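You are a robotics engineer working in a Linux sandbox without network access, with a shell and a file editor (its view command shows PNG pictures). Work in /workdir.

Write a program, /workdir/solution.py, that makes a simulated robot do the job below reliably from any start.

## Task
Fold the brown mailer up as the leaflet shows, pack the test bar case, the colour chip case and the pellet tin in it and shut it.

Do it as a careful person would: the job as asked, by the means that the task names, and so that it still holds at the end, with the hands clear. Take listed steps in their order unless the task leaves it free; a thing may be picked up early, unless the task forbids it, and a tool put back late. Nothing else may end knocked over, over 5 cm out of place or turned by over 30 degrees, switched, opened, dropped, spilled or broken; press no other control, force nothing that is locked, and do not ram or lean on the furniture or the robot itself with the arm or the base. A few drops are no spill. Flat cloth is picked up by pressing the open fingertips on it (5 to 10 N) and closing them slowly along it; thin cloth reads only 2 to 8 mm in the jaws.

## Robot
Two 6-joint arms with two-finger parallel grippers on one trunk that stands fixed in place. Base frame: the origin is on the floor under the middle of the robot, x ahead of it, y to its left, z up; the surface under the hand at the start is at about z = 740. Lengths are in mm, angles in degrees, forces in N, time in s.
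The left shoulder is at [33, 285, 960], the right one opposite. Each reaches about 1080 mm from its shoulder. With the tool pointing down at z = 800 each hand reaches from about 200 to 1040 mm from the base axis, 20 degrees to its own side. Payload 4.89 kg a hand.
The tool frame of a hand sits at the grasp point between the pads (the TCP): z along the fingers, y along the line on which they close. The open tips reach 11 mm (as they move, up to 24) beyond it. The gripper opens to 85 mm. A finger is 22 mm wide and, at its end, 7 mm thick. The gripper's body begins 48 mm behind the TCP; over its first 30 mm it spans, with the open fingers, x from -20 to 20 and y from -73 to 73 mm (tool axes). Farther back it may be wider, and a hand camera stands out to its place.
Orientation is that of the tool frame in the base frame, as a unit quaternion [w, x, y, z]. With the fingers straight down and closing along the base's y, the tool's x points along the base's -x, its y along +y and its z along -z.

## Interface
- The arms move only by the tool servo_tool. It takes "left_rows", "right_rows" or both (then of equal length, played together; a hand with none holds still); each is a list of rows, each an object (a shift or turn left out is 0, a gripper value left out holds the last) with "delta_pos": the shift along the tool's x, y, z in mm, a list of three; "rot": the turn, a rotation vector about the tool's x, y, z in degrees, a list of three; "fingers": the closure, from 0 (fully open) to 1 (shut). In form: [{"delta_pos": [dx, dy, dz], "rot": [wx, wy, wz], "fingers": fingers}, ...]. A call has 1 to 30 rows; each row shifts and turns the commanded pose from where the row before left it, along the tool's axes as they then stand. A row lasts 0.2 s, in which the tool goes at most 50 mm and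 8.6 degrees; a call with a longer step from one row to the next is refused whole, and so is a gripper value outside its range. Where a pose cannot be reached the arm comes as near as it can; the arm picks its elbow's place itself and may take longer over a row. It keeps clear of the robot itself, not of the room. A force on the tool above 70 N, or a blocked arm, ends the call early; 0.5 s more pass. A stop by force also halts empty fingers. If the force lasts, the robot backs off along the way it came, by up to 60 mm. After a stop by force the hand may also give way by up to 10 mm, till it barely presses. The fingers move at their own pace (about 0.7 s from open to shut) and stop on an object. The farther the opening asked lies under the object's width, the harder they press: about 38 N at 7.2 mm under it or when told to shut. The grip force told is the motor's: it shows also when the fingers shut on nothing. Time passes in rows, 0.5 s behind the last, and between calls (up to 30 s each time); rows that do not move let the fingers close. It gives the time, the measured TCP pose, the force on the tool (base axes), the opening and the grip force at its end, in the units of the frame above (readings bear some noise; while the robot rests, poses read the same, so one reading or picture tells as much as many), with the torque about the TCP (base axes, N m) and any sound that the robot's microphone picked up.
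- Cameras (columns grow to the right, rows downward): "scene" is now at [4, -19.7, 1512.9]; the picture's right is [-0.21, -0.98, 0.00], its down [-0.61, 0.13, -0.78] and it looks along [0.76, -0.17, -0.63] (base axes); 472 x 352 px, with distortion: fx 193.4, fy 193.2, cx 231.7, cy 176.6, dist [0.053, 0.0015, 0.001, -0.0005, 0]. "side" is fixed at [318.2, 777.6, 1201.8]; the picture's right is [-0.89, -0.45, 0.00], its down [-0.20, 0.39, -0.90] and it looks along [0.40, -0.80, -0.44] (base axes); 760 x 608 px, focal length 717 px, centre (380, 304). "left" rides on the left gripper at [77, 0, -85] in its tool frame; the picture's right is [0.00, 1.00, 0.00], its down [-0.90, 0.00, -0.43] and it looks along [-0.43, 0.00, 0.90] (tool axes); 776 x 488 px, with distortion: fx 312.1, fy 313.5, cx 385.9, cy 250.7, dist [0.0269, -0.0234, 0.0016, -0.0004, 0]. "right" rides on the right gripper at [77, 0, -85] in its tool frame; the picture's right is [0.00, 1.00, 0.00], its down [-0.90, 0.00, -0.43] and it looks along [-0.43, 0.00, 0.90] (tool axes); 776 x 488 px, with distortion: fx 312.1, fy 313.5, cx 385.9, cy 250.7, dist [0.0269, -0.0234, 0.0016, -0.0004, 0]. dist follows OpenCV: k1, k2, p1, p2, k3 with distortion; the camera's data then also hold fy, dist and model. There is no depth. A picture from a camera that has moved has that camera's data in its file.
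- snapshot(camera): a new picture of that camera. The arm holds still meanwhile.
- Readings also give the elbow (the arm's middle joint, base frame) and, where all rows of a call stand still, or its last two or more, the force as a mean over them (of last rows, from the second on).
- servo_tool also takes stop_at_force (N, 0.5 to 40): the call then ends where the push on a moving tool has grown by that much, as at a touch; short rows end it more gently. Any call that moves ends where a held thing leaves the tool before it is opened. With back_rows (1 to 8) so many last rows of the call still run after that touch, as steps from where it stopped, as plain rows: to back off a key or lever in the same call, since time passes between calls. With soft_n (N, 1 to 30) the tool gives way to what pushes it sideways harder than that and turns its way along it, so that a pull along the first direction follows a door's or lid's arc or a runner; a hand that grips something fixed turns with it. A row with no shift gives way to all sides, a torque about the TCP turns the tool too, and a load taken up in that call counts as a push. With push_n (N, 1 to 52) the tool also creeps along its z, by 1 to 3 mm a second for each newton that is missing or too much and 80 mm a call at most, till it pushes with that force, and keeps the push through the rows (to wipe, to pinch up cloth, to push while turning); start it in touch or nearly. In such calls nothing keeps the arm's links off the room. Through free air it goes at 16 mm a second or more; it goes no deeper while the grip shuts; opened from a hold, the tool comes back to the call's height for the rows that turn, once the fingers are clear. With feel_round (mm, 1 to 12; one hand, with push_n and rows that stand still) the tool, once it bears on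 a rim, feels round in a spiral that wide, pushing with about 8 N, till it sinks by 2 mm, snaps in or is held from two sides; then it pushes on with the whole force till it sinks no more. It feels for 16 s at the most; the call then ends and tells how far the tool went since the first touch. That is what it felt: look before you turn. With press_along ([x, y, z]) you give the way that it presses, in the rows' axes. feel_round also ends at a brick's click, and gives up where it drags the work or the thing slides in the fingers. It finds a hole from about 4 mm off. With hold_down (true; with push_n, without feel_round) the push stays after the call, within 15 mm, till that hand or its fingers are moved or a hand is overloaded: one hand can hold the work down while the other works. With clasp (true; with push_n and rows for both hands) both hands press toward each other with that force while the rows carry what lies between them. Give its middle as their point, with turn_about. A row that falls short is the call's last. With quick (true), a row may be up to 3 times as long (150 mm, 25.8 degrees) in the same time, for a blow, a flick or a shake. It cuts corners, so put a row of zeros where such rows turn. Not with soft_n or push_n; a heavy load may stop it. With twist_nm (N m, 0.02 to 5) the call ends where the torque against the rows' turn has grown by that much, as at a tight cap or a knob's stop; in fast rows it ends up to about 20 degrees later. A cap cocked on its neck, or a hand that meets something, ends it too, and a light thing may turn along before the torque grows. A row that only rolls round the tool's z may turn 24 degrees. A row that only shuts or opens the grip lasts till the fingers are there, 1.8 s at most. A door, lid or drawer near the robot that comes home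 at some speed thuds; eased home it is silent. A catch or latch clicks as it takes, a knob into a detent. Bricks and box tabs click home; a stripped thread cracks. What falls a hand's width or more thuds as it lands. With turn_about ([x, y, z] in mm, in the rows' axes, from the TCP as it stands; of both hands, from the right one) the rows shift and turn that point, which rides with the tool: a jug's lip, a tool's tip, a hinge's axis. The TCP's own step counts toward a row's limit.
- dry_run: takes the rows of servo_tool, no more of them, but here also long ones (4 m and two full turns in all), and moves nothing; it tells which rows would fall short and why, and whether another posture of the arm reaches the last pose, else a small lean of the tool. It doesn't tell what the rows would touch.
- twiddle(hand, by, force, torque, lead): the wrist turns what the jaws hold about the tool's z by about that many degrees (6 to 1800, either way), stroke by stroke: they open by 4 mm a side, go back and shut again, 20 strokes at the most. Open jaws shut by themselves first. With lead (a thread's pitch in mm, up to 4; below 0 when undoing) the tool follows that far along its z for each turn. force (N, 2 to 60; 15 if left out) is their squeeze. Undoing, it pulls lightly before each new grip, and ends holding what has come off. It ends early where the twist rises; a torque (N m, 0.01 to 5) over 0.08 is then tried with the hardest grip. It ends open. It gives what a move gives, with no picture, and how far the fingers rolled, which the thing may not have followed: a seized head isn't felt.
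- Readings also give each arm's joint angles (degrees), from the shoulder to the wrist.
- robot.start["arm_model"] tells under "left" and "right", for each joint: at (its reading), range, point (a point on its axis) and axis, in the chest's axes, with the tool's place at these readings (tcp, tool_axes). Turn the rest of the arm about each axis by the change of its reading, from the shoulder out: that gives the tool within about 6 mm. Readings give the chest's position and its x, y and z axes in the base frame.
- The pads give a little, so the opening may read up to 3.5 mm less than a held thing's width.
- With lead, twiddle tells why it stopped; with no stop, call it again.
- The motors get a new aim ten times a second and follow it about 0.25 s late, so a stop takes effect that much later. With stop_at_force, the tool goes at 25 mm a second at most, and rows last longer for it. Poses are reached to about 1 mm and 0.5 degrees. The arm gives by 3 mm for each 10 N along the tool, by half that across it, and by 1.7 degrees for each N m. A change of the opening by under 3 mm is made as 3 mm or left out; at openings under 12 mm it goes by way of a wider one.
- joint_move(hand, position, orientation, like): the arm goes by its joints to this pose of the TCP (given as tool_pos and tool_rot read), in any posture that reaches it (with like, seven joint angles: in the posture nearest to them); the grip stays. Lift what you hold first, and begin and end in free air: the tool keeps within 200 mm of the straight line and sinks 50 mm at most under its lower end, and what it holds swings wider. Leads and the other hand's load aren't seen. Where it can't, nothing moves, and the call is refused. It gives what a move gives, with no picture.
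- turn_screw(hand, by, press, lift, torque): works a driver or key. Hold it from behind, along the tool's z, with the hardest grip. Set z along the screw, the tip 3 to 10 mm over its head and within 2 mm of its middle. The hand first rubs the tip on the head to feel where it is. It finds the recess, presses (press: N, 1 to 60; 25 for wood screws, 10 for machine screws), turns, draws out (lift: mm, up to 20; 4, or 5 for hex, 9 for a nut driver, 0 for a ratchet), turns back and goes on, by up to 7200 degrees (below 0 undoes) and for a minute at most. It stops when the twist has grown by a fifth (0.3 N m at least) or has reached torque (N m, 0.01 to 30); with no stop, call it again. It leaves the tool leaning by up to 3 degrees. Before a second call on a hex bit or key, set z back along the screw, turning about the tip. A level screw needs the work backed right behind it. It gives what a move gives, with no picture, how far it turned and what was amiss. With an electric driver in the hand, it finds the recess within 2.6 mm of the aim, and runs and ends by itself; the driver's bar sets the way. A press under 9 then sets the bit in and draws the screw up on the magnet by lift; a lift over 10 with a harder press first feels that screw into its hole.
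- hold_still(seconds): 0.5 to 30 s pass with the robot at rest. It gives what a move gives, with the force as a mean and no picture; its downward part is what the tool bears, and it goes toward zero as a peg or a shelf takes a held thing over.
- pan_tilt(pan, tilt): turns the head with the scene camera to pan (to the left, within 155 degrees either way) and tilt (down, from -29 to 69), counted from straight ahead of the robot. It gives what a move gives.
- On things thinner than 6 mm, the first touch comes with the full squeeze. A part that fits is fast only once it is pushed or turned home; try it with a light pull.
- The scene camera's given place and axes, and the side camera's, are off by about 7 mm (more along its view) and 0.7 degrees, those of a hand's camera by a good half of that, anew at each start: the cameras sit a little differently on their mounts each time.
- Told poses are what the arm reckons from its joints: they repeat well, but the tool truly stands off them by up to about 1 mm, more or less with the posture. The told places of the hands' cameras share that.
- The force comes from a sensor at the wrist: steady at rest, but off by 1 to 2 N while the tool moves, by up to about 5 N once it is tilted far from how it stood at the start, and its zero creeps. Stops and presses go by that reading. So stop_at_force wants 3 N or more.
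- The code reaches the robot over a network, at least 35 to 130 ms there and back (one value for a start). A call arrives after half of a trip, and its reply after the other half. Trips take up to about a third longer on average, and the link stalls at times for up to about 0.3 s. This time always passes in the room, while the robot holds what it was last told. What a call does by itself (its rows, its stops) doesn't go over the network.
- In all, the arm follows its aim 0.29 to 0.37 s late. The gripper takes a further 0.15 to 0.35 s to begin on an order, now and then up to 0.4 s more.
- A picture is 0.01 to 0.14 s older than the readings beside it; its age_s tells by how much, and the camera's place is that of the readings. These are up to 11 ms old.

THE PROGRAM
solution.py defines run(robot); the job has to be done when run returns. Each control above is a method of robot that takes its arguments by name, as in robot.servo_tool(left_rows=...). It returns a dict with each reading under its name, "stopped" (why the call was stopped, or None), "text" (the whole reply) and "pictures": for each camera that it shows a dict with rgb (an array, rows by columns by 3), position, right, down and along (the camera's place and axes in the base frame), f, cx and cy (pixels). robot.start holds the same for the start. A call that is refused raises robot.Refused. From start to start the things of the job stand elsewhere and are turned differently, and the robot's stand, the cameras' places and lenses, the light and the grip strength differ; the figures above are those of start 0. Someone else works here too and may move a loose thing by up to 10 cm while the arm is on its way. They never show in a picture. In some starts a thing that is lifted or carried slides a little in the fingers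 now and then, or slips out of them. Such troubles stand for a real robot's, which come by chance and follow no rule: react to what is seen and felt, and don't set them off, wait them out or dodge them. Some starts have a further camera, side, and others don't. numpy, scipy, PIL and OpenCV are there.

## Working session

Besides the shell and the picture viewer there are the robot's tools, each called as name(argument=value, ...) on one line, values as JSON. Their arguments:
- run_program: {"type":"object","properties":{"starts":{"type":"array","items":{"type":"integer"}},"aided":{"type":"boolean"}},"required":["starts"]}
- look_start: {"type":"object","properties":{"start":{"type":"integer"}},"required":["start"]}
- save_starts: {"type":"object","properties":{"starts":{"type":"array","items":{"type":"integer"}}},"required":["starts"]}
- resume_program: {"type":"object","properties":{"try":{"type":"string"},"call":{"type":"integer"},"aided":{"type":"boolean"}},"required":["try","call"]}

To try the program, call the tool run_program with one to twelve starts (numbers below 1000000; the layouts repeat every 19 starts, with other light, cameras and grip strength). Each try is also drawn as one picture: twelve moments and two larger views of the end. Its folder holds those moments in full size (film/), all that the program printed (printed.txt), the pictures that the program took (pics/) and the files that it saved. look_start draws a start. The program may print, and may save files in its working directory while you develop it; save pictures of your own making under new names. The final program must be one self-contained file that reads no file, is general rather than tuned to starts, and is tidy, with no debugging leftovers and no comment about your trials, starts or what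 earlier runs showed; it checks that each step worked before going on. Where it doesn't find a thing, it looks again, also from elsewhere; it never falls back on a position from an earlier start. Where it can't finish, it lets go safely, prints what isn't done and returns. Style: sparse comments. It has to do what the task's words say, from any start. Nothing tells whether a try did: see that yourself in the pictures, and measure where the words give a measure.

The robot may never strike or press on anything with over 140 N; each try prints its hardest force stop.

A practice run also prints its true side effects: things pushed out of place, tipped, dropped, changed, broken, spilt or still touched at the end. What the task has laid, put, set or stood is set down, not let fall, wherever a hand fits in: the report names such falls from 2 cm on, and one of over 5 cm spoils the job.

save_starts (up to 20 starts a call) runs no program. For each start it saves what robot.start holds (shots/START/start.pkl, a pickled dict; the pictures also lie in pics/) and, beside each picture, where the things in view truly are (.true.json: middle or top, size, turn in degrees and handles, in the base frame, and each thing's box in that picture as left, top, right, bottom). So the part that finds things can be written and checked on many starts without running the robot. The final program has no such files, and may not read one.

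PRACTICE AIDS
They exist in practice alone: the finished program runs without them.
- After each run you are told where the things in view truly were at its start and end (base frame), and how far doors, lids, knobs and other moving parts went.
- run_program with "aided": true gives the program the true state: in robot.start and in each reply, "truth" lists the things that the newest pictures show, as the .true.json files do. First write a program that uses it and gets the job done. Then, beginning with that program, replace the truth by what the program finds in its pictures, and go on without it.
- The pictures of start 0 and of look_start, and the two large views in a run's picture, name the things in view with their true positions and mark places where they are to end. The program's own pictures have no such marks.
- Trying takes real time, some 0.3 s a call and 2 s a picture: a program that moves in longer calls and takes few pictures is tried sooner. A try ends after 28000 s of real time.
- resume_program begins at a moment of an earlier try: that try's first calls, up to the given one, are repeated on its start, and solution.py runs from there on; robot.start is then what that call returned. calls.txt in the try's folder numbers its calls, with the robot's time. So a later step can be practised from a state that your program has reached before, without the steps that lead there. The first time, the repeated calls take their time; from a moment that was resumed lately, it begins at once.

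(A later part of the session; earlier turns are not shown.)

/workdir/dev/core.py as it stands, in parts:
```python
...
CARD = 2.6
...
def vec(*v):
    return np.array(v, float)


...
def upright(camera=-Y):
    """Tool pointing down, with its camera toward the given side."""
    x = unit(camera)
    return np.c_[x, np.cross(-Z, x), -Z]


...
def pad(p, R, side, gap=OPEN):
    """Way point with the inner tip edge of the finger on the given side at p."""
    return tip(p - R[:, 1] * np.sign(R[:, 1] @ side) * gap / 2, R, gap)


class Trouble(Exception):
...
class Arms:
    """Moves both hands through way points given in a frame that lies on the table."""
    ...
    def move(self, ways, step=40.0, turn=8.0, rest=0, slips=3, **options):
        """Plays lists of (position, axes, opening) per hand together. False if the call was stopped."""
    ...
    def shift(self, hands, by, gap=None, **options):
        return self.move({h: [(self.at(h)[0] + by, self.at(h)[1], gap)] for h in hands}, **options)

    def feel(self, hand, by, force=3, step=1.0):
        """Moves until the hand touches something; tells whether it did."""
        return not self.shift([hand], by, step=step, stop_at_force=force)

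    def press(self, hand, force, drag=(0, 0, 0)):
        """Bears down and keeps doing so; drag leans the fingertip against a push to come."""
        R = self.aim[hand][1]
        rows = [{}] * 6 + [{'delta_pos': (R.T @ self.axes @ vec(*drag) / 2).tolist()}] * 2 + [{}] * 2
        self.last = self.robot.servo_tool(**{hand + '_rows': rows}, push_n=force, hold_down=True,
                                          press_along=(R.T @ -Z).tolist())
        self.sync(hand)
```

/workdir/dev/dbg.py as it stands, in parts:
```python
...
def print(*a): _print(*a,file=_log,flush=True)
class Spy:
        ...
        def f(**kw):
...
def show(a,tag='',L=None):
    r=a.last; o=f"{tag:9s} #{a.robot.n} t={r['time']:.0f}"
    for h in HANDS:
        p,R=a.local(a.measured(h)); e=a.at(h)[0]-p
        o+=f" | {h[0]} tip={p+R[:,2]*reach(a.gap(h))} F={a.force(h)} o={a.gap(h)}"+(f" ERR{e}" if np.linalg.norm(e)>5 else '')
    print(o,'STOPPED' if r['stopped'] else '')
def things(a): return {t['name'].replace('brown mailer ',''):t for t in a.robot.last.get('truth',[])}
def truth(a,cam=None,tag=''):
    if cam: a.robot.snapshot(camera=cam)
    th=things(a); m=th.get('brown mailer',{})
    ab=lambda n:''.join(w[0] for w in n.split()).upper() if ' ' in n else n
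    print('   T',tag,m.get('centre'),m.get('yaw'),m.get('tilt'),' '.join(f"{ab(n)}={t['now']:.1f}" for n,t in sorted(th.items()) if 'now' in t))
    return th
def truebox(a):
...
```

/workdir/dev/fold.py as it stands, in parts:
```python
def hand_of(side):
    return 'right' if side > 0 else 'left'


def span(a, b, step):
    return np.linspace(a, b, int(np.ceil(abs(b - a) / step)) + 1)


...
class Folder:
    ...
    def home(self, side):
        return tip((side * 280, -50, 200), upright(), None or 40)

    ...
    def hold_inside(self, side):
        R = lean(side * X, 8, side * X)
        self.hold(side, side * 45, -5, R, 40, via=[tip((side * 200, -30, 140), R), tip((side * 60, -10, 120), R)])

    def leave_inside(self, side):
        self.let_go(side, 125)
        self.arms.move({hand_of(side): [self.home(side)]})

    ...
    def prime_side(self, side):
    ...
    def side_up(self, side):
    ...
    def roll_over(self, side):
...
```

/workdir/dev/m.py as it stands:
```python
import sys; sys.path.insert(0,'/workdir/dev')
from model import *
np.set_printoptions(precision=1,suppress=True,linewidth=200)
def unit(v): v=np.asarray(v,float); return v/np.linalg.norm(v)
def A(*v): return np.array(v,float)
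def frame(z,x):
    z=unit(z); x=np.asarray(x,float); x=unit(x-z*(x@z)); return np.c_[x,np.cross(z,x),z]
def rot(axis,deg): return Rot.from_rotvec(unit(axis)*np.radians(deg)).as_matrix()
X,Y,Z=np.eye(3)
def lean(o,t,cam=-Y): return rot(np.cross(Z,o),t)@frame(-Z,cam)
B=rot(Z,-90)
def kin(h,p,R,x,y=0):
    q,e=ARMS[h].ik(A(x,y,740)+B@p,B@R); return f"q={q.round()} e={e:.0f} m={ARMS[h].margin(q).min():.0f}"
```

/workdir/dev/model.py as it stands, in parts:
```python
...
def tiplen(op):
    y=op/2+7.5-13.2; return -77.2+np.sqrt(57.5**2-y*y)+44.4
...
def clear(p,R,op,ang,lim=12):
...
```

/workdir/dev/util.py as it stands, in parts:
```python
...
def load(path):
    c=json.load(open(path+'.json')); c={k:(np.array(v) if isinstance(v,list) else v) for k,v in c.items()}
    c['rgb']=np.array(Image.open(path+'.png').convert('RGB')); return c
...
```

resume_program(try="025_start3", call=118, aided=true)

```text
start 3: the program ran to its end; ended at 385 s after 10 calls; force stops 0; side effects: none; picture: runs/026_start3/film.png
truly, at the start (base frame, mm): brown mailer middle [554.0, -22.0, 741.0], turned -89.0 degrees; test bar case middle [461.0, 320.0, 749.0], turned 12.0 degrees; brown mailer inside top [558.0, -22.0, 743.0], turned -89.0 degrees; colour chip case middle [763.0, 309.0, 748.0], turned -124.0 degrees; pellet tin middle [725.0, -374.0, 749.0], turned 35.0 degrees; brown mailer right inner wall middle [557.0, -221.0, 741.0], turned to 0.0 degrees (shut 90.0, open 0.0); brown mailer right wall top middle [557.0, -187.0, 741.0], turned to 0.0 degrees (shut 90.0, open 0.0); brown mailer right back ear middle [643.0, -140.0, 741.0], turned to 0.0 degrees (shut 90.0, open 0.0); brown mailer right outer wall middle [556.0, -152.0, 741.0],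 turned to -0.0 degrees (shut 90.0, open 0.0); brown mailer right lid wing middle [731.0, -129.0, 741.0], turned to 0.0 degrees (shut 90.0, open 0.0); brown mailer right front ear middle [470.0, -143.0, 741.0], turned to -0.0 degrees (shut 90.0, open 0.0); brown mailer left inner wall middle [551.0, 177.0, 741.0], turned to 0.0 degrees (shut 90.0, open 0.0); brown mailer back wall middle [642.0, -20.0, 741.0], turned to -0.0 degrees (shut 90.0, open 0.0); brown mailer left wall top middle [552.0, 143.0, 741.0], turned to 0.0 degrees (shut 90.0, open 0.0); brown mailer lid middle [729.0, -19.0, 741.0], turned to -0.0 degrees (shut 90.0, open 0.0); brown mailer front wall middle [467.0, -23.0, 741.0], turned to 0.0 degrees (shut 90.0, open 0.0)
truly, at the end (base frame, mm): brown mailer middle [561.0, -24.0, 741.0], turned -88.0 degrees; test bar case middle [461.0, 320.0, 749.0], turned 12.0 degrees; brown mailer inside top [565.0, -24.0, 743.0], turned -88.0 degrees; colour chip case middle [763.0, 309.0, 748.0], turned -124.0 degrees; pellet tin middle [725.0, -374.0, 749.0], turned 35.0 degrees; brown mailer right lid wing middle [626.0, -132.0, 860.0], turned to -0.0 degrees (shut 90.0, open 0.0); brown mailer right wall top middle [564.0, -119.0, 805.0], turned to 86.1 degrees (shut 90.0, open 0.0); brown mailer right inner wall middle [564.0, -115.0, 774.0], turned to 93.2 degrees (shut 90.0, open 0.0); brown mailer right outer wall middle [565.0, -122.0, 773.0], turned to 89.6 degrees (shut 90.0, open 0.0); brown mailer right front ear middle [532.0, -120.0, 772.0], turned to 89.5 degrees (shut 90.0, open 0.0); brown mailer right back ear middle [597.0, -118.0, 772.0], turned to 89.5 degrees (shut 90.0, open 0.0); brown mailer lid middle [622.0, -22.0, 859.0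], turned to -0.6 degrees (shut 90.0, open 0.0); brown mailer tuck flap middle [625.0, -22.0, 942.0], turned to 0.7 degrees (shut 90.0, open 0.0); brown mailer front wall middle [503.0, -26.0, 773.0], turned to 88.1 degrees (shut 90.0, open 0.0); brown mailer back wall middle [618.0, -22.0, 773.0], turned to 88.2 degrees (shut 90.0, open 0.0); brown mailer left lid wing middle [618.0, 88.0, 860.0], turned to -0.0 degrees (shut 90.0, open 0.0)
truly, parts that move: brown mailer right inner wall turns from 90 (shut) to 0 (open) degrees: 0 at the start, 0 to 110.7 on the way, 93.2 at the end; brown mailer right wall top turns from 90 (shut) to 0 (open) degrees: 0 at the start, 0 to 97.6 on the way, 86.1 at the end; brown mailer right back ear turns from 90 (shut) to 0 (open) degrees: 0 at the start, -50.9 to 147.4 on the way, 89.5 at the end; brown mailer right outer wall turns from 90 (shut) to 0 (open) degrees: -0 at the start, -0 to 90.4 on the way, 89.6 at the end; brown mailer right lid wing turns from 90 (shut) to 0 (open) degrees: 0 at the start, 0 to 0 on the way, -0 at the end; brown mailer right front ear turns from 90 (shut) to 0 (open) degrees: -0 at the start, -32.3 to 149.4 on the way, 89.5 at the end; brown mailer left inner wall turns from 90 (shut) to 0 (open) degrees: 0 at the start, 0 to 1.7 on the way, 0.8 at the end; brown mailer back wall turns from 90 (shut) to 0 (open) degrees: -0 at the start, -0 to 153.9 on the way, 88.2 at the end
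```

```bash
cd /workdir && ./LL | sed -E 's/ L(IW|WT)=-?[01]\.[0-9]//g'; ls runs/026_start3/pics
```

```text
/workdir/runs/026_start3
   frame [560. -22. 740.] -89.0
  KEY right joints allow a turn about the tool's z of [150.0, -190.0]
  KEY heard click, click
  SOUND 2 click, click
  KEY stopped in row 10 (right hand) the force on the tool changed by as much as was asked; the commanded pose now lies on the row's line
touch     #2 t=350 | l tip=[-280.2  -53.1  199. ] F=[ 0.1  1.5 -0.2] o=39.9 | r tip=[95.5 -0.6 67.5] F=[0.  0.1 0.6] STOPPED
   T  [560.0, -22.0, 741.0] -89.0 0 BW=87.6 FW=87.7 LFE=88.1 RBE=89.5 RFE=89.5 RIW=98.9 ROW=89.6 RWT=80.4
  KEY left_mean force [1.41, -0.27, -0.36]
  KEY right_mean force [-0.99, -0.37, 4.74]
press     #3 t=352 | l tip=[-280.2  -53.2  199.1] F=[ 0.3  1.4 -0.4] o=39.9 | r tip=[95.4 -0.6 67.3] F=[ 0.3 -1.   4.7] 
   T  [560.0, -22.0, 741.0] -89.0 0 BW=88.0 FW=88.0 LFE=88.1 RBE=89.5 RFE=89.5 RIW=98.9 ROW=89.6 RWT=80.4
press     #4 t=354 | l tip=[-280.2  -53.3  199.1] F=[ 0.3  1.5 -0.4] o=39.9 | r tip=[95.  -0.5 67.1] F=[ 0.1 -2.1  9.6] 
   T  [560.0, -22.0, 741.0] -89.0 0 BW=88.0 FW=88.0 LFE=88.1 RBE=89.6 RFE=89.6 RIW=98.9 ROW=90.0 RWT=80.4
press     #5 t=356 | l tip=[-280.3  -53.4  199.2] F=[ 0.3  1.5 -0.4] o=39.9 | r tip=[94.5 -0.5 66.3] F=[ 0.  -3.9 15.2] ERR[ 1.  -0.  -6.3] 
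   T  [560.0, -22.0, 741.0] -89.0 0 BW=88.1 FW=88.1 LFE=88.1 RBE=89.7 RFE=89.7 RIW=95.4 ROW=90.2 RWT=85.0
press     #6 t=358 | l tip=[-280.4  -53.5  199.2] F=[ 0.3  1.5 -0.4] o=39.9 | r tip=[94.6 -0.4 66.1] F=[-0.6 -4.7 18.6] ERR[ 0.9 -0.1 -8.6] 
   T  [560.0, -22.0, 741.0] -89.0 0 BW=88.1 FW=88.1 LFE=88.1 RBE=89.7 RFE=89.7 RIW=93.5 ROW=90.1 RWT=86.9
time: 357.8
left_tool_pos: [500.9, 257.3, 962.0]
left_tool_rot: [-0.001, -0.008, 1.0, -0.002]
left_ft_force: [1.7, -0.4, -0.3]
left_mean force: [1.48, -0.22, -0.36]
left_moment: [0.05, 0.24, 0.01]
left_opening: 39.9
left_gripper_force: 0.0
left_joint angles: [3.6, 0.5, 0.0, 117.0, 117.4, 89.8, 4.5]
left_elbow: [63.0, 412.9, 1384.9]
right_tool_pos: [561.4, -116.5, 830.4]
right_tool_rot: [0.002, -0.012, 1.0, -0.001]
right_ft_force: [-4.7, 0.5, 18.4]
right_mean force: [-4.74, 0.49, 18.64]
right_moment: [-0.01, 0.02, 0.0]
right_opening: 0.0
right_gripper_force: 23.8
right_joint angles: [18.0, 26.0, 0.0, 107.6, 133.7, 90.1, 16.6]
right_elbow: [235.1, -356.0, 1342.0]
right joints allow a turn about the tool's z of: [150.0, -190.0]
chest position: [-0.4, 0.1, 960.0]
chest axes: [[1.0, 0.0, 0.0004], [0.0, 1.0, -0.0001], [-0.0004, 0.0001, 1.0]]
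head pan, tilt: [-0.1, 53.1]
   T  [560.0, -22.0, 741.0] -89.0 0 BW=88.1 FW=88.1 LFE=88.1 RBE=89.5 RFE=89.5 RIW=93.2 ROW=89.6 RWT=86.1
   T  [560.0, -22.0, 741.0] -89.0 0 BW=88.1 FW=88.1 LFE=88.1 RBE=89.5 RFE=89.5 RIW=93.2 ROW=89.6 RWT=86.1
   T  [561.0, -24.0, 741.0] -88.0 0 BW=88.2 FW=88.1 RBE=89.5 RFE=89.5 RIW=93.2 ROW=89.6 RWT=86.1
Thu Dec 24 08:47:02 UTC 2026
155_right.json
155_right.png
167_right.json
167_right.png
```

```bash
cd /workdir
python3 - <<'E'
import json
t=json.load(open('/workdir/shots/3/pics/000_scene.true.json')) if __import__('os').path.exists('/workdir/shots/3/pics/000_scene.true.json') else None
import glob; print(glob.glob('/workdir/shots/3/*')+glob.glob('/workdir/shots/3/pics/*'))
t=t or json.load(open(glob.glob('/workdir/shots/3/pics/*scene.true.json')[0]))
for x in (t if isinstance(t,list) else t.get('things',t)):
    if 'mailer' not in x['name'] or 'inside' in x['name'] or x['name']=='brown mailer': print(x)
E
cat > tmp/t1.py <<'E'
exec(open('dev/m.py').read())
def cs(d): return np.cos(np.radians(d)),np.sin(np.radians(d))
def tip(p,R,gap=0): return np.asarray(p,float)-R[:,2]*tiplen(gap),R,gap
BOX=dict(B=88,F=88,RFE=90,RBE=90,LFE=90,LBE=90,RO=90,LO=90,RT=88,LT=88,RI=92,LI=92)
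H=A(0,62.5,173.7)
for t in (90,75):
  for a in (0,50,100):
    R=rot(X,a)@frame(-A(*cs(90-t)[:1],0,cs(90-t)[1]),Z); p=H+rot(X,a)@A(60,0,31)
    w=tip(p,R,3); print('tuck',t,a,clear(*w,dict(BOX,tuck=a),lim=8),kin('right',w[0],R,560),kin('right',w[0],R,700))
for ang in (0,45,90,120,150):
    R=lean(X,65); c,s=cs(ang); off=1.3+4.5*abs(s)+10*abs(c)
    w=tip((87+35*c+off*s,60-35*s+off*c,103),R); print('wing',ang,clear(*w,dict(BOX,tuck=58,RW=ang),lim=8),kin('right',w[0],R,700))
for al in (38,42,48):
    R=frame(-Z,rot(Z,90-al)@-Y); w=tip((-3,0,10),R,56); print('tin',al,clear(*w,BOX,lim=10),kin('right',w[0],R,600))
for u in (24,28):
    R=frame(-Z,-Y); w=tip((u,0,9),R,56); print('case',u,clear(*w,BOX,lim=10))
E
python3 tmp/t1.py
```

```text
['/workdir/shots/3/start.pkl', '/workdir/shots/3/pics', '/workdir/shots/3/pics/000_scene.png', '/workdir/shots/3/pics/000_left.json', '/workdir/shots/3/pics/000_left.png', '/workdir/shots/3/pics/000_side.true.json', '/workdir/shots/3/pics/000_scene.json', '/workdir/shots/3/pics/000_scene.true.json', '/workdir/shots/3/pics/000_right.true.json', '/workdir/shots/3/pics/000_right.png', '/workdir/shots/3/pics/000_left.true.json', '/workdir/shots/3/pics/000_side.json', '/workdir/shots/3/pics/000_right.json', '/workdir/shots/3/pics/000_side.png']
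{'name': 'brown mailer', 'centre': [554.0, -22.0, 741.0], 'size': [196.0, 113.0, 3.0], 'yaw': -89.0, 'tilt': 0, 'foot_top_z': [740.0, 743.0], 'box': [218, 166, 258, 185]}
{'name': 'test bar case', 'centre': [461.0, 320.0, 749.0], 'size': [92.0, 44.0, 18.0], 'yaw': 12.0, 'tilt': 0, 'foot_top_z': [740.0, 758.0], 'box': [159, 182, 170, 202]}
{'name': 'brown mailer inside', 'top': [558.0, -22.0, 743.0], 'size': [152.0, 86.0], 'yaw': -89.0}
{'name': 'colour chip case', 'centre': [763.0, 309.0, 748.0], 'size': [78.0, 50.0, 17.0], 'yaw': -124.0, 'tilt': 0, 'foot_top_z': [740.0, 757.0], 'box': [169, 139, 186, 152]}
{'name': 'pellet tin', 'centre': [725.0, -374.0, 749.0], 'size': [52.0, 52.0, 18.0], 'yaw': 35.0, 'tilt': 0, 'foot_top_z': [740.0, 758.0], 'box': [296, 144, 307, 153]}
tuck 90 0 {'tuck:p': -1.3, 'tuck:f': 5.3} q=[-4. 37. 93. 41.  4.  0.] e=0 m=71 q=[-3. 53. 62. 26.  3.  0.] e=0 m=59
tuck 90 50 {'tuck:p': -1.3, 'tuck:f': 5.3} q=[ -4.  36.  98.  44.   4. -50.] e=0 m=66 q=[ -3.  51.  68.  30.   3. -50.] e=0 m=61
tuck 90 100 {'tuck:p': -1.3, 'tuck:f': 5.4, 'RW:f': 5.8, 'RW:b': 7.1} q=[  -4.   37.  100.   48.    4. -100.] e=0 m=64 q=[  -3.   52.   71.   33.    3. -100.] e=0 m=60
tuck 75 0 {'tuck:p': -1.3, 'tuck:f': 5.1} q=[ -3.  29. 111. 128.  15.  78.] e=0 m=53 q=[ -3.  43.  85. 118.  15.  80.] e=0 m=69
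tuck 75 50 {'tuck:p': -1.3, 'tuck:f': 5.2} q=[ -4.  40. 121. 200.  12.  79.] e=0 m=43 q=[ -3.  50.  96. 188.  13.  82.] e=0 m=62
tuck 75 100 {'tuck:p': -1.3, 'tuck:f': 5.2} q=[ -4.  60. 104. 267.  11.  94.] e=0 m=6 q=[ -3.  68.  77. 247.  12.  92.] e=0 m=26
wing 0 {'RW:p': -1.3, 'RW:f': 1.7} q=[ -6.  48.  85. 120.  26. -15.] e=0 m=64
wing 45 {'RW:p': 0.3, 'RW:f': 5.3} q=[ -6.  45.  90. 122.  26. -15.] e=0 m=67
wing 90 {'RW:p': 1.7, 'RW:f': 5.6} q=[ -4.  44.  94. 129.  25. -10.] e=0 m=68
wing 120 {'RW:p': 1.1, 'RW:f': 6.3} q=[ -3.  45.  94. 132.  25.  -7.] e=0 m=67
wing 150 {'RW:p': 0.2, 'RW:f': 5.4} q=[ -2.  46.  92. 135.  25.  -4.] e=0 m=66
tin 38 {'base:p': 7.4, 'F:f': 1.9, 'B:f': 1.9, 'lid:f': -1.1, 'lid:b': 8.6} q=[ 27.  42.  91. 132.  90. -25.] e=0 m=70
tin 42 {'base:p': 7.4, 'F:f': 3.9, 'B:f': 3.9, 'lid:f': 1.3, 'lid:b': 8.8} q=[ 27.  42.  91. 132.  90. -21.] e=0 m=70
tin 48 {'base:p': 7.4, 'F:f': 7.3, 'B:f': 7.3, 'lid:f': 5.3, 'lid:b': 9.6} q=[ 27.  42.  91. 132.  90. -15.] e=0 m=70
case 24 {'base:p': 6.4, 'RT:f': 6.7, 'RI:f': 6.6}
case 28 {'base:p': 6.4, 'RFE:f': 6.6, 'RBE:f': 6.6, 'RO:f': 9.4, 'RT:f': 2.8, 'RI:f': 2.6}
```

```bash
cd /workdir && cat >> dev/fold.py <<'E'

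    def lock(self, side):
        arms, hand, R = self.arms, hand_of(side), upright()
        arms.move({hand: [tip((side * 94.5, 0, z), R) for z in (110, 76)]})
        arms.move({hand: [tip((side * 94.5, 0, 53), R)]}, step=3, rest=4)
        show(arms, 'lock'); truth(arms)
        arms.shift([hand], 70 * Z)
        truth(arms)

    def pack(self, name, u):
        arms = self.arms
        t = things(arms)[name]
        p = arms.axes.T @ (vec(*t['centre']) - arms.origin)
        side = 1 if p[0] > 0 else -1
        hand, width = hand_of(side), t['size'][1]
        camera = -Y
        if u:
            camera = arms.axes.T @ vec(*cs(t['yaw']), 0)
            camera *= np.sign(camera @ -Y)
        R = upright(camera)
        arms.move({hand: [tip((*p[:2], 150), R, width + 26), tip((*p[:2], 40), R, width + 26)]})
        arms.move({hand: [tip((*p[:2], 5), R, width + 26)]}, step=15)
        p, R = arms.at(hand)
        arms.move({hand: [(p + 7 * Z, R, width - 8)]}, rest=5)
        show(arms, 'grip')
        rise = arms.at(hand)[0][2]
        arms.shift([hand], 95 * Z, step=20)
        R = upright(-Y if u else rot(Z, -side * 45) @ -Y)
        goal = vec(np.sign(u) * 20 if u else -3, 3 if u else 0, rise + CARD)
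        arms.move({hand: [(vec(side * 230, -10, rise + 95), R, None), (goal + 92 * Z, R, None), (goal + 8 * Z, R, None)]}, step=25)
        arms.feel(hand, -14 * Z, 3, 2)
        show(arms, 'set')
        arms.shift([hand], 0 * Z, gap=arms.gap(hand) + 8, rest=4)
        arms.shift([hand], 40 * Z, step=10)
        th = truth(arms, hand)
        print('  at', arms.axes.T @ (vec(*th[name]['centre']) - arms.origin), th[name]['yaw'])
        if u:
            s = np.sign(u)
            start, end = s * (20 - width / 2 - 20), s * (80 - width - 12.5)
            arms.move({hand: [tip((start, 3, 40), R)]}, rest=3)
            arms.move({hand: [tip((start, 3, 8), R), tip((end, 3, 8), R)]}, step=8, rest=2)
            show(arms, 'pushed')
            arms.move({hand: [tip((end - s * 15, 3, 10), R)]})
        arms.shift([hand], 100 * Z)
        th = truth(arms, hand)
        print('  at', arms.axes.T @ (vec(*th[name]['centre']) - arms.origin), th[name]['yaw'])
        arms.move({hand: [self.home(side)]})

    def hold_wall(self, side):
        R = lean(side * X, 25, side * X)
        arms, hand = self.arms, hand_of(side)
        arms.move({hand: [tip((side * 200, -40, 140), R), tip((side * 96, -15, 110), R), tip((side * 96, -15, 80), R)]})
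        if not arms.feel(hand, -20 * Z, 4, 2):
            raise Trouble('the wall was not felt')
        arms.press(hand, 40)

    def bend_tuck(self):
        arms, hinge = self.arms, vec(0, 61, 173.7)

        def at(angle, gap, u=62):
            turn = rot(X, angle)
            return tip(hinge + turn @ vec(u, 0, 24 + (u - 62) * 0.4), turn @ lean(X, 65, Y) @ rot(Z, 90), gap)
        arms.move({'right': [at(0, 70, 200), at(0, 70)]})
        arms.move({'right': [at(0, 0)]}, rest=5)
        show(arms, 'grip'); truth(arms)
        arms.move({'right': [at(a, 0) for a in span(5, 98, 6)]}, rest=15)
        show(arms, 'bent'); truth(arms)
        arms.move({'right': [at(a, 0) for a in span(92, 58, 6)] + [at(58, 30)]}, rest=3)
        arms.move({'right': [at(58, 30, 200)]})
        truth(arms)

    def wing(self, side):
        arms, hand, R = self.arms, hand_of(side), lean(side * X, 65)

        def at(angle, out=0, up=0):
            c, s = cs(angle)
            off = 1.3 + 4.5 * abs(s) + 10 * abs(c)
            return tip((side * (87 + 35 * c + off * s + out), 60 - 35 * s + off * c, 104 + up), R)
        arms.move({hand: [at(-35, 90, 20), at(-35)]})
        arms.move({hand: [at(a) for a in span(-20, 152, 10)]})
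        arms.last = arms.robot.hold_still(seconds=6)
        show(arms, 'wing'); truth(arms)
        arms.move({hand: [at(a) for a in span(140, 85, 12)] + [at(85, 110, 30)]})
        truth(arms)

    def shut(self):
        arms = self.arms

        def at(lid, tuck, tilt=18, gap=45, away=0):
            (c, s), (ct, st) = cs(lid), cs(lid + tuck)
            off = 1.3 + away + 6 * np.clip((110 - lid - tuck) / 50, 0, 1)
            p = vec(0, 58.5 - 109.4 * s - 32 * st + off * ct, 64.4 + 109.4 * c + 32 * ct + off * st)
            return pad(p, lean(-Y, tilt, X), -Y, gap)
        p, R, gap = at(0, 58, away=25)
        arms.move({'right': [(p + (200, -30, 30), R, gap), (p + 30 * Z, R, gap), (p, R, gap)]})
        for way in (((0, 60), (10, 72), (20, 82)), ((30, 92), (40, 100), (48, 106)), ((52, 108), (56, 109), (60, 109)), ((64, 108), (68, 106))):
            arms.move({'right': [at(*w) for w in way]}, step=6, rest=2)
            show(arms, f'shut{way[-1][0]}'); truth(arms)
        truth(arms, 'side')
        for v, z, tilt, gap in ((-12, 80, 8, 50), (-18, 70, 0, 50), (-20, 61, -5, 50)):
            arms.move({'right': [pad(vec(0, v, z), lean(-Y, tilt, X), Y, gap)]}, step=3, rest=2)
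            show(arms, 'down'); truth(arms)
        arms.last = arms.robot.hold_still(seconds=10)
        arms.shift(['right'], 60 * Z, step=5)
        truth(arms, 'side')
E
cat > dev/e11.py <<'E'

def relook(a,cam='side'):
    a.robot.snapshot(camera=cam); truth(a); truebox(a); print('CALL',a.robot.n)
def run(robot):
    a=Arms(Spy(robot)); truebox(a); f=Folder(a)
    a.move({'right':[f.home(1)]})
    f.hold_inside(1); f.prime_side(-1); f.side_up(-1); f.roll_over(-1); f.lock(-1); a.move({'left':[f.home(-1)]}); f.leave_inside(1); relook(a,'scene')
    for n,u in (('test bar case',-1),('colour chip case',1),('pellet tin',0)):
        f.pack(n,u); relook(a,'scene')
    f.bend_tuck(); a.move({'right':[f.home(1)]}); relook(a)
    for s in (-1,1):
        f.hold_wall(-s); f.wing(s); a.move({hand_of(s):[f.home(s)]})
        if s<0: f.leave_inside(-s)
        relook(a)
    f.shut(); a.move({'right':[f.home(1)]}); f.leave_inside(-1); relook(a)
E
./B dbg fold e11; python3 - <<'E'
import sys; sys.path.insert(0,'/workdir/dev')
from core import *
np.set_printoptions(precision=2,suppress=True)
print(lean(X,65,Y)@rot(Z,90)); print(lean(X,65,Y)@rot(Z,-90))
E
tail -2 runs/026_start3/calls.txt
```

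```text
[[ 0.42  0.   -0.91]
 [ 0.   -1.    0.  ]
 [-0.91 -0.   -0.42]]
[[-0.42  0.   -0.91]
 [ 0.    1.    0.  ]
 [ 0.91 -0.   -0.42]]
127 384.7 s servo_tool
128 384.8 s snapshot
```

```bash
cd /workdir && sed -i 's/lean(X, 65, Y) @ rot(Z, 90)/lean(X, 65, -X)/' dev/fold.py && ./B dbg fold e11
```

```text
(no output)
```

resume_program(try="026_start3", call=128, aided=true)

```text
start 3: the program ran to its end; ended at 689 s after 127 calls; force stops 0; side effects: none; picture: runs/027_start3/film.png
truly, at the start (base frame, mm): brown mailer middle [554.0, -22.0, 741.0], turned -89.0 degrees; test bar case middle [461.0, 320.0, 749.0], turned 12.0 degrees; brown mailer inside top [558.0, -22.0, 743.0], turned -89.0 degrees; colour chip case middle [763.0, 309.0, 748.0], turned -124.0 degrees; pellet tin middle [725.0, -374.0, 749.0], turned 35.0 degrees; brown mailer right inner wall middle [557.0, -221.0, 741.0], turned to 0.0 degrees (shut 90.0, open 0.0); brown mailer right wall top middle [557.0, -187.0, 741.0], turned to 0.0 degrees (shut 90.0, open 0.0); brown mailer right back ear middle [643.0, -140.0, 741.0], turned to 0.0 degrees (shut 90.0, open 0.0); brown mailer right outer wall middle [556.0, -152.0, 741.0], turned to -0.0 degrees (shut 90.0, open 0.0); brown mailer right lid wing middle [731.0, -129.0, 741.0], turned to 0.0 degrees (shut 90.0, open 0.0); brown mailer right front ear middle [470.0, -143.0, 741.0], turned to -0.0 degrees (shut 90.0, open 0.0); brown mailer left inner wall middle [551.0, 177.0, 741.0], turned to 0.0 degrees (shut 90.0, open 0.0); brown mailer back wall middle [642.0, -20.0, 741.0], turned to -0.0 degrees (shut 90.0, open 0.0); brown mailer left wall top middle [552.0, 143.0, 741.0], turned to 0.0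 degrees (shut 90.0, open 0.0); brown mailer lid middle [729.0, -19.0, 741.0], turned to -0.0 degrees (shut 90.0, open 0.0); brown mailer front wall middle [467.0, -23.0, 741.0], turned to 0.0 degrees (shut 90.0, open 0.0)
truly, at the end (base frame, mm): brown mailer middle [566.0, -35.0, 743.0], turned -80.0 degrees; test bar case middle [549.0, 137.0, 749.0], turned 9.0 degrees; brown mailer inside top [570.0, -35.0, 745.0], turned -80.0 degrees; colour chip case middle [575.0, -90.0, 752.0], turned -169.0 degrees; pellet tin middle [555.0, -30.0, 754.0], turned 0.0 degrees; brown mailer right lid wing middle [580.0, -123.0, 821.0], turned to 90.6 degrees (shut 90.0, open 0.0); brown mailer left lid wing middle [567.0, 71.0, 853.0], turned to -33.1 degrees (shut 90.0, open 0.0); brown mailer right wall top middle [584.0, -130.0, 805.0], turned to 86.0 degrees (shut 90.0, open 0.0); brown mailer left wall top middle [538.0, 119.0, 765.0], turned to 103.0 degrees (shut 90.0, open 0.0); brown mailer right outer wall middle [584.0, -133.0, 773.0], turned to 89.6 degrees (shut 90.0, open 0.0); brown mailer right front ear middle [552.0, -135.0, 772.0], turned to 89.5 degrees (shut 90.0, open 0.0); brown mailer right inner wall middle [583.0, -126.0, 774.0], turned to 93.3 degrees (shut 90.0, open 0.0); brown mailer left inner wall middle [544.0, 87.0, 769.0], turned to 59.2 degrees (shut 90.0, open 0.0); brown mailer left outer wall middle [543.0, 91.0, 754.0], turned to 15.0 degrees (shut 90.0, open 0.0); brown mailer left front ear middle [518.0, 46.0, 775.0], turned to 103.8 degrees (shut 90.0, open 0.0); brown mailer tuck flap middle [510.0, -48.0, 877.0], turned to 34.9 degrees (shut 90.0, open 0.0)
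truly, parts that move: brown mailer right inner wall turns from 90 (shut) to 0 (open) degrees: 0 at the start, 0 to 102 on the way, 93.3 at the end; brown mailer right wall top turns from 90 (shut) to 0 (open) degrees: 0 at the start, 0 to 86.9 on the way, 86 at the end; brown mailer right back ear turns from 90 (shut) to 0 (open) degrees: 0 at the start, 0 to 89.7 on the way, 89.5 at the end; brown mailer right outer wall turns from 90 (shut) to 0 (open) degrees: -0 at the start, -0 to 90.2 on the way, 89.6 at the end; brown mailer right lid wing turns from 90 (shut) to 0 (open) degrees: 0 at the start, 0 to 157.6 on the way, 90.6 at the end; brown mailer right front ear turns from 90 (shut) to 0 (open) degrees: -0 at the start, -0 to 89.7 on the way, 89.5 at the end; brown mailer left inner wall turns from 90 (shut) to 0 (open) degrees: 0 at the start, 0 to 67.6 on the way, 59.2 at the end; brown mailer back wall turns from 90 (shut) to 0 (open) degrees: -0 at the start, -0 to 91.2 on the way, 91.1 at the end
```

```bash
cd /workdir && ./LL | sed -E 's/ [LR][FB]E=(8[5-9]|90)\.[0-9]//g; s/ R(IW|WT|OW)=[0-9.]+//g' | grep -v KEY
```

```text
/workdir/runs/027_start3
   frame [561. -24. 740.] -88.0
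edge      #10 t=409 | l tip=[-186.2   -0.1    3. ] F=[-9.6  2.5  0.9] o=85.7 | r tip=[44.8 -4.5  4.3] F=[ 2.3 -8.5 39.1] 
-0.6187260659886032 4.49912920567478
lift30    #11 t=412 | l tip=[-180.5    0.4   40.6] F=[-13.5   0.4   3.6] o=85.7 | r tip=[45.2 -4.2  4.3] F=[ 3.3 -7.5 38.6] 
   T  [562.0, -24.0, 741.0] -88.0 0 BW=88.2 FW=88.2 LIW=13.9 LWT=12.1
lift55    #12 t=415 | l tip=[-162.6   -0.2   68.2] F=[-3.   1.8  1.3] o=85.3 | r tip=[45.3 -4.1  4.3] F=[ 3.1 -7.3 38.7] 
   T  [562.0, -24.0, 741.0] -88.0 0 BW=88.2 FW=88.2 LIW=36.2 LOW=7.7 LWT=8.0
   T  [562.0, -24.0, 741.0] -88.0 0 BW=88.2 FW=88.2 LIW=18.4
under     #15 t=421 | l tip=[-180.3    0.6   42.2] F=[-1.1  2.2 -2.1] o=85.3 | r tip=[45.3 -3.8  4.1] F=[ 2.7 -6.8 38.5] 
   T  [562.0, -24.0, 741.0] -88.0 0 BW=88.2 FW=88.2 LIW=20.8 LOW=1.5 LWT=2.0
up        #16 t=427 | l tip=[-34.   -1.1 134.8] F=[-1.7  1.4 -0.8] o=85.3 | r tip=[45.2 -3.5  4.1] F=[ 2.6 -6.4 38.3] 
   T  [562.0, -24.0, 741.0] -88.0 0 BW=88.3 FW=88.2 LIW=33.0 LWT=8.2
   T  [563.0, -24.0, 741.0] -88.0 0 BW=88.3 FW=88.3 LIW=19.3 LWT=1.4
up        #19 t=435 | l tip=[-109.6   -0.1   80.1] F=[-1.8  2.4 -1.4] o=19.9 | r tip=[45.1 -3.2  4.1] F=[ 2.4 -5.7 38.2] 
   T  [563.0, -24.0, 741.0] -88.0 0 BW=88.3 FW=88.3 LIW=21.1 LOW=87.4 LWT=2.7
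roll60    #20 t=437 | l tip=[-102.2   -0.4   72.3] F=[-3.5 -0.8  2.8] o=30.4 | r tip=[45.1 -3.2  4.1] F=[ 2.5 -5.3 37.9] 
   T  [563.0, -24.0, 741.0] -88.0 0 FW=88.3 LIW=37.0 LOW=90.4 LWT=12.9
roll95    #21 t=439 | l tip=[-96.6  -0.1  64.9] F=[-3.6  1.6  4.3] o=30.4 | r tip=[45.2 -3.   4.2] F=[ 2.5 -5.1 37.9] 
   T  [563.0, -24.0, 741.0] -88.0 0 FW=88.3 LIW=40.8 LOW=90.4 LWT=40.1
roll128   #22 t=446 | l tip=[-96.7  -0.2  55.3] F=[-0.9  2.5  3.7] o=30.4 | r tip=[45.1 -2.8  4.2] F=[ 2.3 -4.8 37.9] 
   T  [563.0, -24.0, 741.0] -88.0 0 FW=88.3 LIW=33.5 LOW=89.8 LWT=81.5
roll152   #23 t=449 | l tip=[-86.2  -0.3  27.1] F=[1.2 1.8 1.8] o=30.4 | r tip=[45.1 -2.8  4.2] F=[ 2.1 -4.6 37.9] 
   T  [563.0, -24.0, 741.0] -88.0 0 FW=88.3 LIW=51.4 LOW=88.8 LWT=98.2
roll165   #24 t=451 | l tip=[-88.7  -0.2  22.8] F=[ 3.4 -0.1  2.2] o=23.1 | r tip=[45.1 -2.7  4.2] F=[ 2. -5. 39.] 
   T  [563.0, -24.0, 741.0] -88.0 0 FW=88.3 LIW=62.6 LOW=89.1 LWT=98.3
roll180   #25 t=452 | l tip=[-89.8  -0.5  23.7] F=[15.5  3.5  4.6] o=22.5 ERR[-5.   0.5 -3.3] | r tip=[44.3 -2.8  4.3] F=[ 0.4 -5.4 40.2] 
   T  [563.0, -23.0, 741.0] -88.0 0 FW=88.3 LIW=64.0 LOW=89.1 LWT=97.4
squeeze   #26 t=454 | l tip=[-90.1  -0.4  23.8] F=[14.9  3.3  4.7] o=22.5 ERR[-4.7  0.5 -3.4] | r tip=[44.  -2.8  4.3] F=[-0.  -5.3 40.2] 
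   T  [563.0, -23.0, 741.0] -87.0 0 FW=88.3 LIW=65.8 LOW=89.1 LWT=96.0
down      #27 t=456 | l tip=[-90.3  -0.4  23.8] F=[11.9  1.8 11.4] o=22.1 ERR[-4.5  0.5 -6.4] | r tip=[43.9 -2.7  4.3] F=[-0.6 -4.7 39.9] 
   T  [563.0, -23.0, 741.0] -87.0 0 FW=88.3 LIW=67.6 LOW=89.1 LWT=94.7
   T  [563.0, -23.0, 741.0] -87.0 0 BW=88.3 FW=88.3 LIW=37.3 LWT=56.7
lock      #32 t=464 | l tip=[-94.4  -0.6  64.9] F=[-3.2 -6.5 26.9] ERR[  0.1   0.8 -11.9] | r tip=[43.8 -2.6  4.4] F=[-0.4 -3.3 38.9] 
   T  [563.0, -23.0, 741.0] -87.0 0 FW=88.4 LIW=49.3 LOW=50.0 LWT=69.2
   T  [563.0, -23.0, 741.0] -87.0 0 BW=88.4 FW=88.4 LIW=37.3 LWT=56.7
let go    #35 t=469 | l tip=[-280.6  -49.4  199.3] F=[-0.5  1.3 -0.6] o=39.9 | r tip=[ 46.   -5.5 112.7] F=[ 0.1 -0.9  0.4] ERR[-1.3  0.5 16.5] 
   T  [563.0, -23.0, 741.0] -87.0 0 LIW=37.3 LOW=50.3 LWT=56.6
   frame [563. -23. 740.] -87.0
CALL 37
grip      #40 t=479 | l tip=[-347.5  -85.3    5.1] F=[-0.4  1.1 -1.1] o=44.1 | r tip=[281.1 -52.1 199.2] F=[ 0.6 -0.6  0.2] o=39.9 
  !! STOP 42 stopped in row 12 (left hand): the held thing left the tool; the commanded pose is now the measured one
  SOUND 42 thud
set       #44 t=488 | l tip=[-19.9   2.9   2.9] F=[-0.4  2.1  0.9] o=36.3 | r tip=[281.1 -52.1 199.2] F=[ 0.4 -0.3  0.2] o=39.9 STOPPED
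   T  [563.0, -23.0, 741.0] -87.0 0 BW=88.4 FW=88.4 LIW=37.3 LOW=50.3 LWT=56.6
  at [-159.4   -6.1    9. ] 8.0
pushed    #49 t=497 | l tip=[-23.8   3.2   8.1] F=[-0.4  1.4 -0.5] | r tip=[281.  -52.  199.2] F=[ 0.6 -0.6  0.2] o=39.9 
   T  [563.0, -23.0, 741.0] -87.0 0 BW=88.4 FW=88.4 LIW=37.3
  at [-159.4   -6.1    9. ] 8.0
   T  [563.0, -23.0, 741.0] -87.0 0 LIW=37.3 LOW=50.3 LWT=56.6
   frame [563. -23. 740.] -87.0
CALL 54
grip      #57 t=509 | l tip=[-323.6  213.3    5.2] F=[-0.6  1.6 -0.6] o=50.0 | r tip=[281.1 -52.1 199.2] F=[ 0.1 -0.4 -0.3] o=39.9 
set       #60 t=518 | l tip=[19.9  3.9 13.1] F=[-0.7  2.   0.1] o=50.0 | r tip=[281.1 -52.1 199.2] F=[ 0.3 -0.4 -0.1] o=39.9 STOPPED
   T  [563.0, -23.0, 741.0] -87.0 0 BW=88.4 FW=88.4 LIW=37.4
  at [20.2  4.1 11. ] -177.0
pushed    #65 t=526 | l tip=[17.1  2.7  7.7] F=[-1.2  1.4 -0.4] | r tip=[281.1 -52.1 199.2] F=[ 0.2 -0.3 -0. ] o=39.9 
   T  [563.0, -23.0, 741.0] -87.0 0 BW=88.4 FW=88.4 LIW=37.4
  at [55.2  2.6 11. ] -179.0
   T  [563.0, -23.0, 741.0] -87.0 0 LIW=37.4 LOW=51.6 LWT=56.7
   frame [563. -23. 740.] -87.0
CALL 70
grip      #73 t=538 | l tip=[-279.8  -50.6  200. ] F=[-0.5  1.5 -0.5] o=39.9 | r tip=[356.2 147.1   2.5] F=[ 0.7 -1.   0.1] o=50.8 
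set       #76 t=547 | l tip=[-279.8  -50.6  199.9] F=[-0.7  1.7 -0.6] o=39.9 | r tip=[-4.8 -0.8  5.6] F=[ 0.7 -0.9  0.5] o=50.8 STOPPED
   T  [563.0, -23.0, 741.0] -87.0 0 BW=88.4 FW=88.4 LIW=37.4
  at [-6.1 -2.7 12. ] -9.0
   T  [563.0, -23.0, 741.0] -87.0 0 BW=88.4 FW=88.4 LIW=37.4
  at [-6.1 -2.7 12. ] -9.0
   T  [563.0, -23.0, 741.0] -87.0 0 LIW=37.4 LOW=51.6 LWT=56.7
   frame [563. -23. 740.] -87.0
CALL 83
grip      #85 t=562 | l tip=[-279.7  -50.7  199.9] F=[-0.4  1.5 -0.8] o=39.9 | r tip=[ 61.6  60.7 197.6] F=[-4.  -2.3  3. ] o=2.7 
   T  [563.0, -23.0, 741.0] -87.0 0 BW=88.4 FW=88.4
  !! STOP 86 stopped in row 18 (right hand): the arm was blocked (forearm on something outside); the commanded pose is now the measured one
  NOTE 86 ['the right forearm leant on something, up to 77 N']
bent      #86 t=566 | l tip=[-280.1  -50.9  200.2] F=[-1.   0.9 -0.7] o=39.9 | r tip=[ 61.6  35.4 176. ] F=[-5.4 -3.3  3.7] o=3.1 STOPPED
   T  [589.0, -22.0, 744.0] -88.0 2 BW=89.7 FW=88.4 lid=9.6 TF=81.7
  NOTE 87 ['the right forearm leant on something, up to 19 N']
   T  [583.0, -24.0, 741.0] -89.0 0 LIW=37.1 LWT=56.5 lid=1.1 TF=41.2
   T  [583.0, -24.0, 741.0] -89.0 0 LIW=37.1 LOW=50.2 LWT=56.5
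   frame [583. -24. 740.] -89.0
CALL 90
wing      #96 t=599 | l tip=[-62.2  32.8 102.8] F=[-1.8  1.8 -2.2] | r tip=[ 95.5 -11.6  65.3] F=[ 0.5 -2.1 39.1] 
   T  [561.0, -20.0, 742.0] -75.0 0 BW=91.2 LIW=37.0 lid=1.5
   T  [561.0, -20.0, 742.0] -75.0 0 BW=91.2 FW=88.5 LWT=56.6 lid=1.5
let go    #99 t=607 | l tip=[-279.8  -50.3  199.5] F=[-0.7  1.5 -0.8] o=39.9 | r tip=[ 93.5 -14.8 174.5] F=[-0.9 -0.8  1.8] ERR[ 1.9  0.6 17.4] 
   T  [561.0, -20.0, 741.0] -75.0 0 LIW=37.0 LOW=49.9 LWT=56.6 TF=40.6
   frame [561. -20. 740.] -75.0
CALL 101
wing      #107 t=635 | l tip=[-98.3 -14.   63.9] F=[-10.6  -3.   38.5] | r tip=[ 63.8  33.7 104.6] F=[-2.5 -2.1  3.4] 
   T  [563.0, -21.0, 743.0] -75.0 1 LIW=24.0 LOW=41.3 LWT=94.9 RLW=154.4
   T  [564.0, -22.0, 742.0] -75.0 0 BW=91.1 FW=89.3 LIW=22.0 LOW=40.6 LWT=96.9 lid=-1.4 RLW=90.8
   T  [564.0, -22.0, 742.0] -75.0 0 BW=91.1 FW=89.3 LIW=21.2 LOW=40.0 LWT=97.9 lid=-1.4 RLW=90.8 TF=40.6
   frame [564. -22. 740.] -75.0
CALL 110
shut20    #112 t=651 | l tip=[-101.1  -15.3   62.6] F=[-12.   -2.   38.1] | r tip=[  1.3  11.4 172.6] F=[0.6 1.  3.5] o=46.8 
   T  [564.0, -23.0, 741.0] -75.0 0 BW=91.2 FW=89.5 LIW=17.7 LLW=-18.5 LOW=38.2 LWT=101.8 lid=14.5 RLW=90.7 TF=69.8
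shut48    #113 t=654 | l tip=[-101.7  -15.    62. ] F=[-13.6  -0.9  38.3] | r tip=[  1.  -17.1 123.6] F=[ 0.6 -6.1 11.3] o=51.2 ERR[-1.   0.4 -6.1] 
   T  [564.0, -23.0, 741.0] -75.0 0 FW=89.6 LIW=15.9 LLW=-46.1 LOW=37.2 LWT=103.8 lid=40.0 RLW=90.7 TF=76.5
shut60    #114 t=657 | l tip=[-101.4  -14.9   61.8] F=[-11.9  -0.9  39.1] | r tip=[  1.  -22.6 100.8] F=[-0.3 -4.8  9.2] o=50.8 ERR[-1.   0.2 -4.9] 
   T  [565.0, -23.0, 741.0] -75.0 0 FW=89.6 LBE=94.2 LFE=92.5 LIW=17.6 LLW=-52.7 LOW=37.2 LWT=102.6 lid=58.8 RLW=90.7 TF=49.5
shut68    #115 t=659 | l tip=[-101.6  -14.8   62.4] F=[-11.9  -0.3  40.3] | r tip=[  1.  -26.2  89.3] F=[ 1.3 -5.6 16.2] o=50.8 ERR[-1.   0.  -7.6] 
   T  [565.0, -23.0, 741.0] -75.0 0 FW=89.6 LBE=98.8 LFE=98.6 LIW=39.6 LLW=-56.1 LOW=38.1 LWT=82.8 lid=68.7 RLW=90.7 TF=43.5
   T  [565.0, -23.0, 741.0] -75.0 0 FW=89.6 LBE=99.3 LFE=99.3 LIW=39.4 LLW=-56.5 LOW=38.1 LWT=83.0 lid=69.1 RLW=90.7 TF=43.5
down      #117 t=660 | l tip=[-100.8  -14.7   62. ] F=[-10.   0.  40.] | r tip=[  1.5 -32.9  85.3] F=[ 2.7  6.6 13.1] o=55.6 ERR[-1.5 -3.6 -7.6] 
   T  [563.0, -25.0, 741.0] -76.0 0 FW=89.5 LBE=106.1 LFE=108.8 LIW=41.3 LLW=-58.8 LOW=38.1 LWT=81.6 lid=74.0 RLW=90.7 TF=43.3
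down      #118 t=662 | l tip=[-100.6  -14.6   62. ] F=[-9.5  0.3 40.2] | r tip=[  1.6 -35.8  82.6] F=[ 3.5 10.6 21.4] o=54.4 ERR[ -1.6  -6.6 -11.7] 
   T  [562.0, -26.0, 741.0] -77.0 0 FW=89.3 LBE=113.0 LFE=117.8 LIW=50.1 LLW=-62.2 LOW=38.5 LWT=73.8 lid=78.9 RLW=90.7 TF=42.4
down      #119 t=664 | l tip=[-100.5  -14.8   61.4] F=[-9.1  0.6 38.5] | r tip=[  1.7 -36.6  81. ] F=[ 4.2  8.3 31.4] o=54.0 ERR[ -1.8  -7.3 -17.1] 
   T  [562.0, -26.0, 741.0] -77.0 0 FW=89.2 LBE=121.4 LFE=128.2 LIW=43.9 LLW=-60.4 LOW=37.8 LWT=80.3 lid=81.4 RLW=90.7 TF=42.4
  !! STOP 121 stopped in row 1 (right hand): the held thing left the tool; the commanded pose is now the measured one
   T  [562.0, -33.0, 743.0] -77.0 1 FW=89.3 LBE=117.3 LFE=113.7 LIW=58.8 LLW=-33.2 LOW=17.7 LWT=103.5 lid=55.9 RLW=90.6 TF=34.7
let go    #125 t=686 | l tip=[-97.9 -16.6 158. ] F=[-0.8  2.1 -2.2] ERR[-2.  -0.5 32.3] | r tip=[279.  -49.2 200.1] F=[ 0.2 -1.  -0.2] o=40.3 
   T  [566.0, -35.0, 743.0] -80.0 1 LFE=103.8 LIW=59.2 LLW=-33.1 LOW=15.0 LWT=103.0 RLW=90.6
   frame [566. -35. 740.] -80.0
CALL 127
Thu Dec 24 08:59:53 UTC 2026
```

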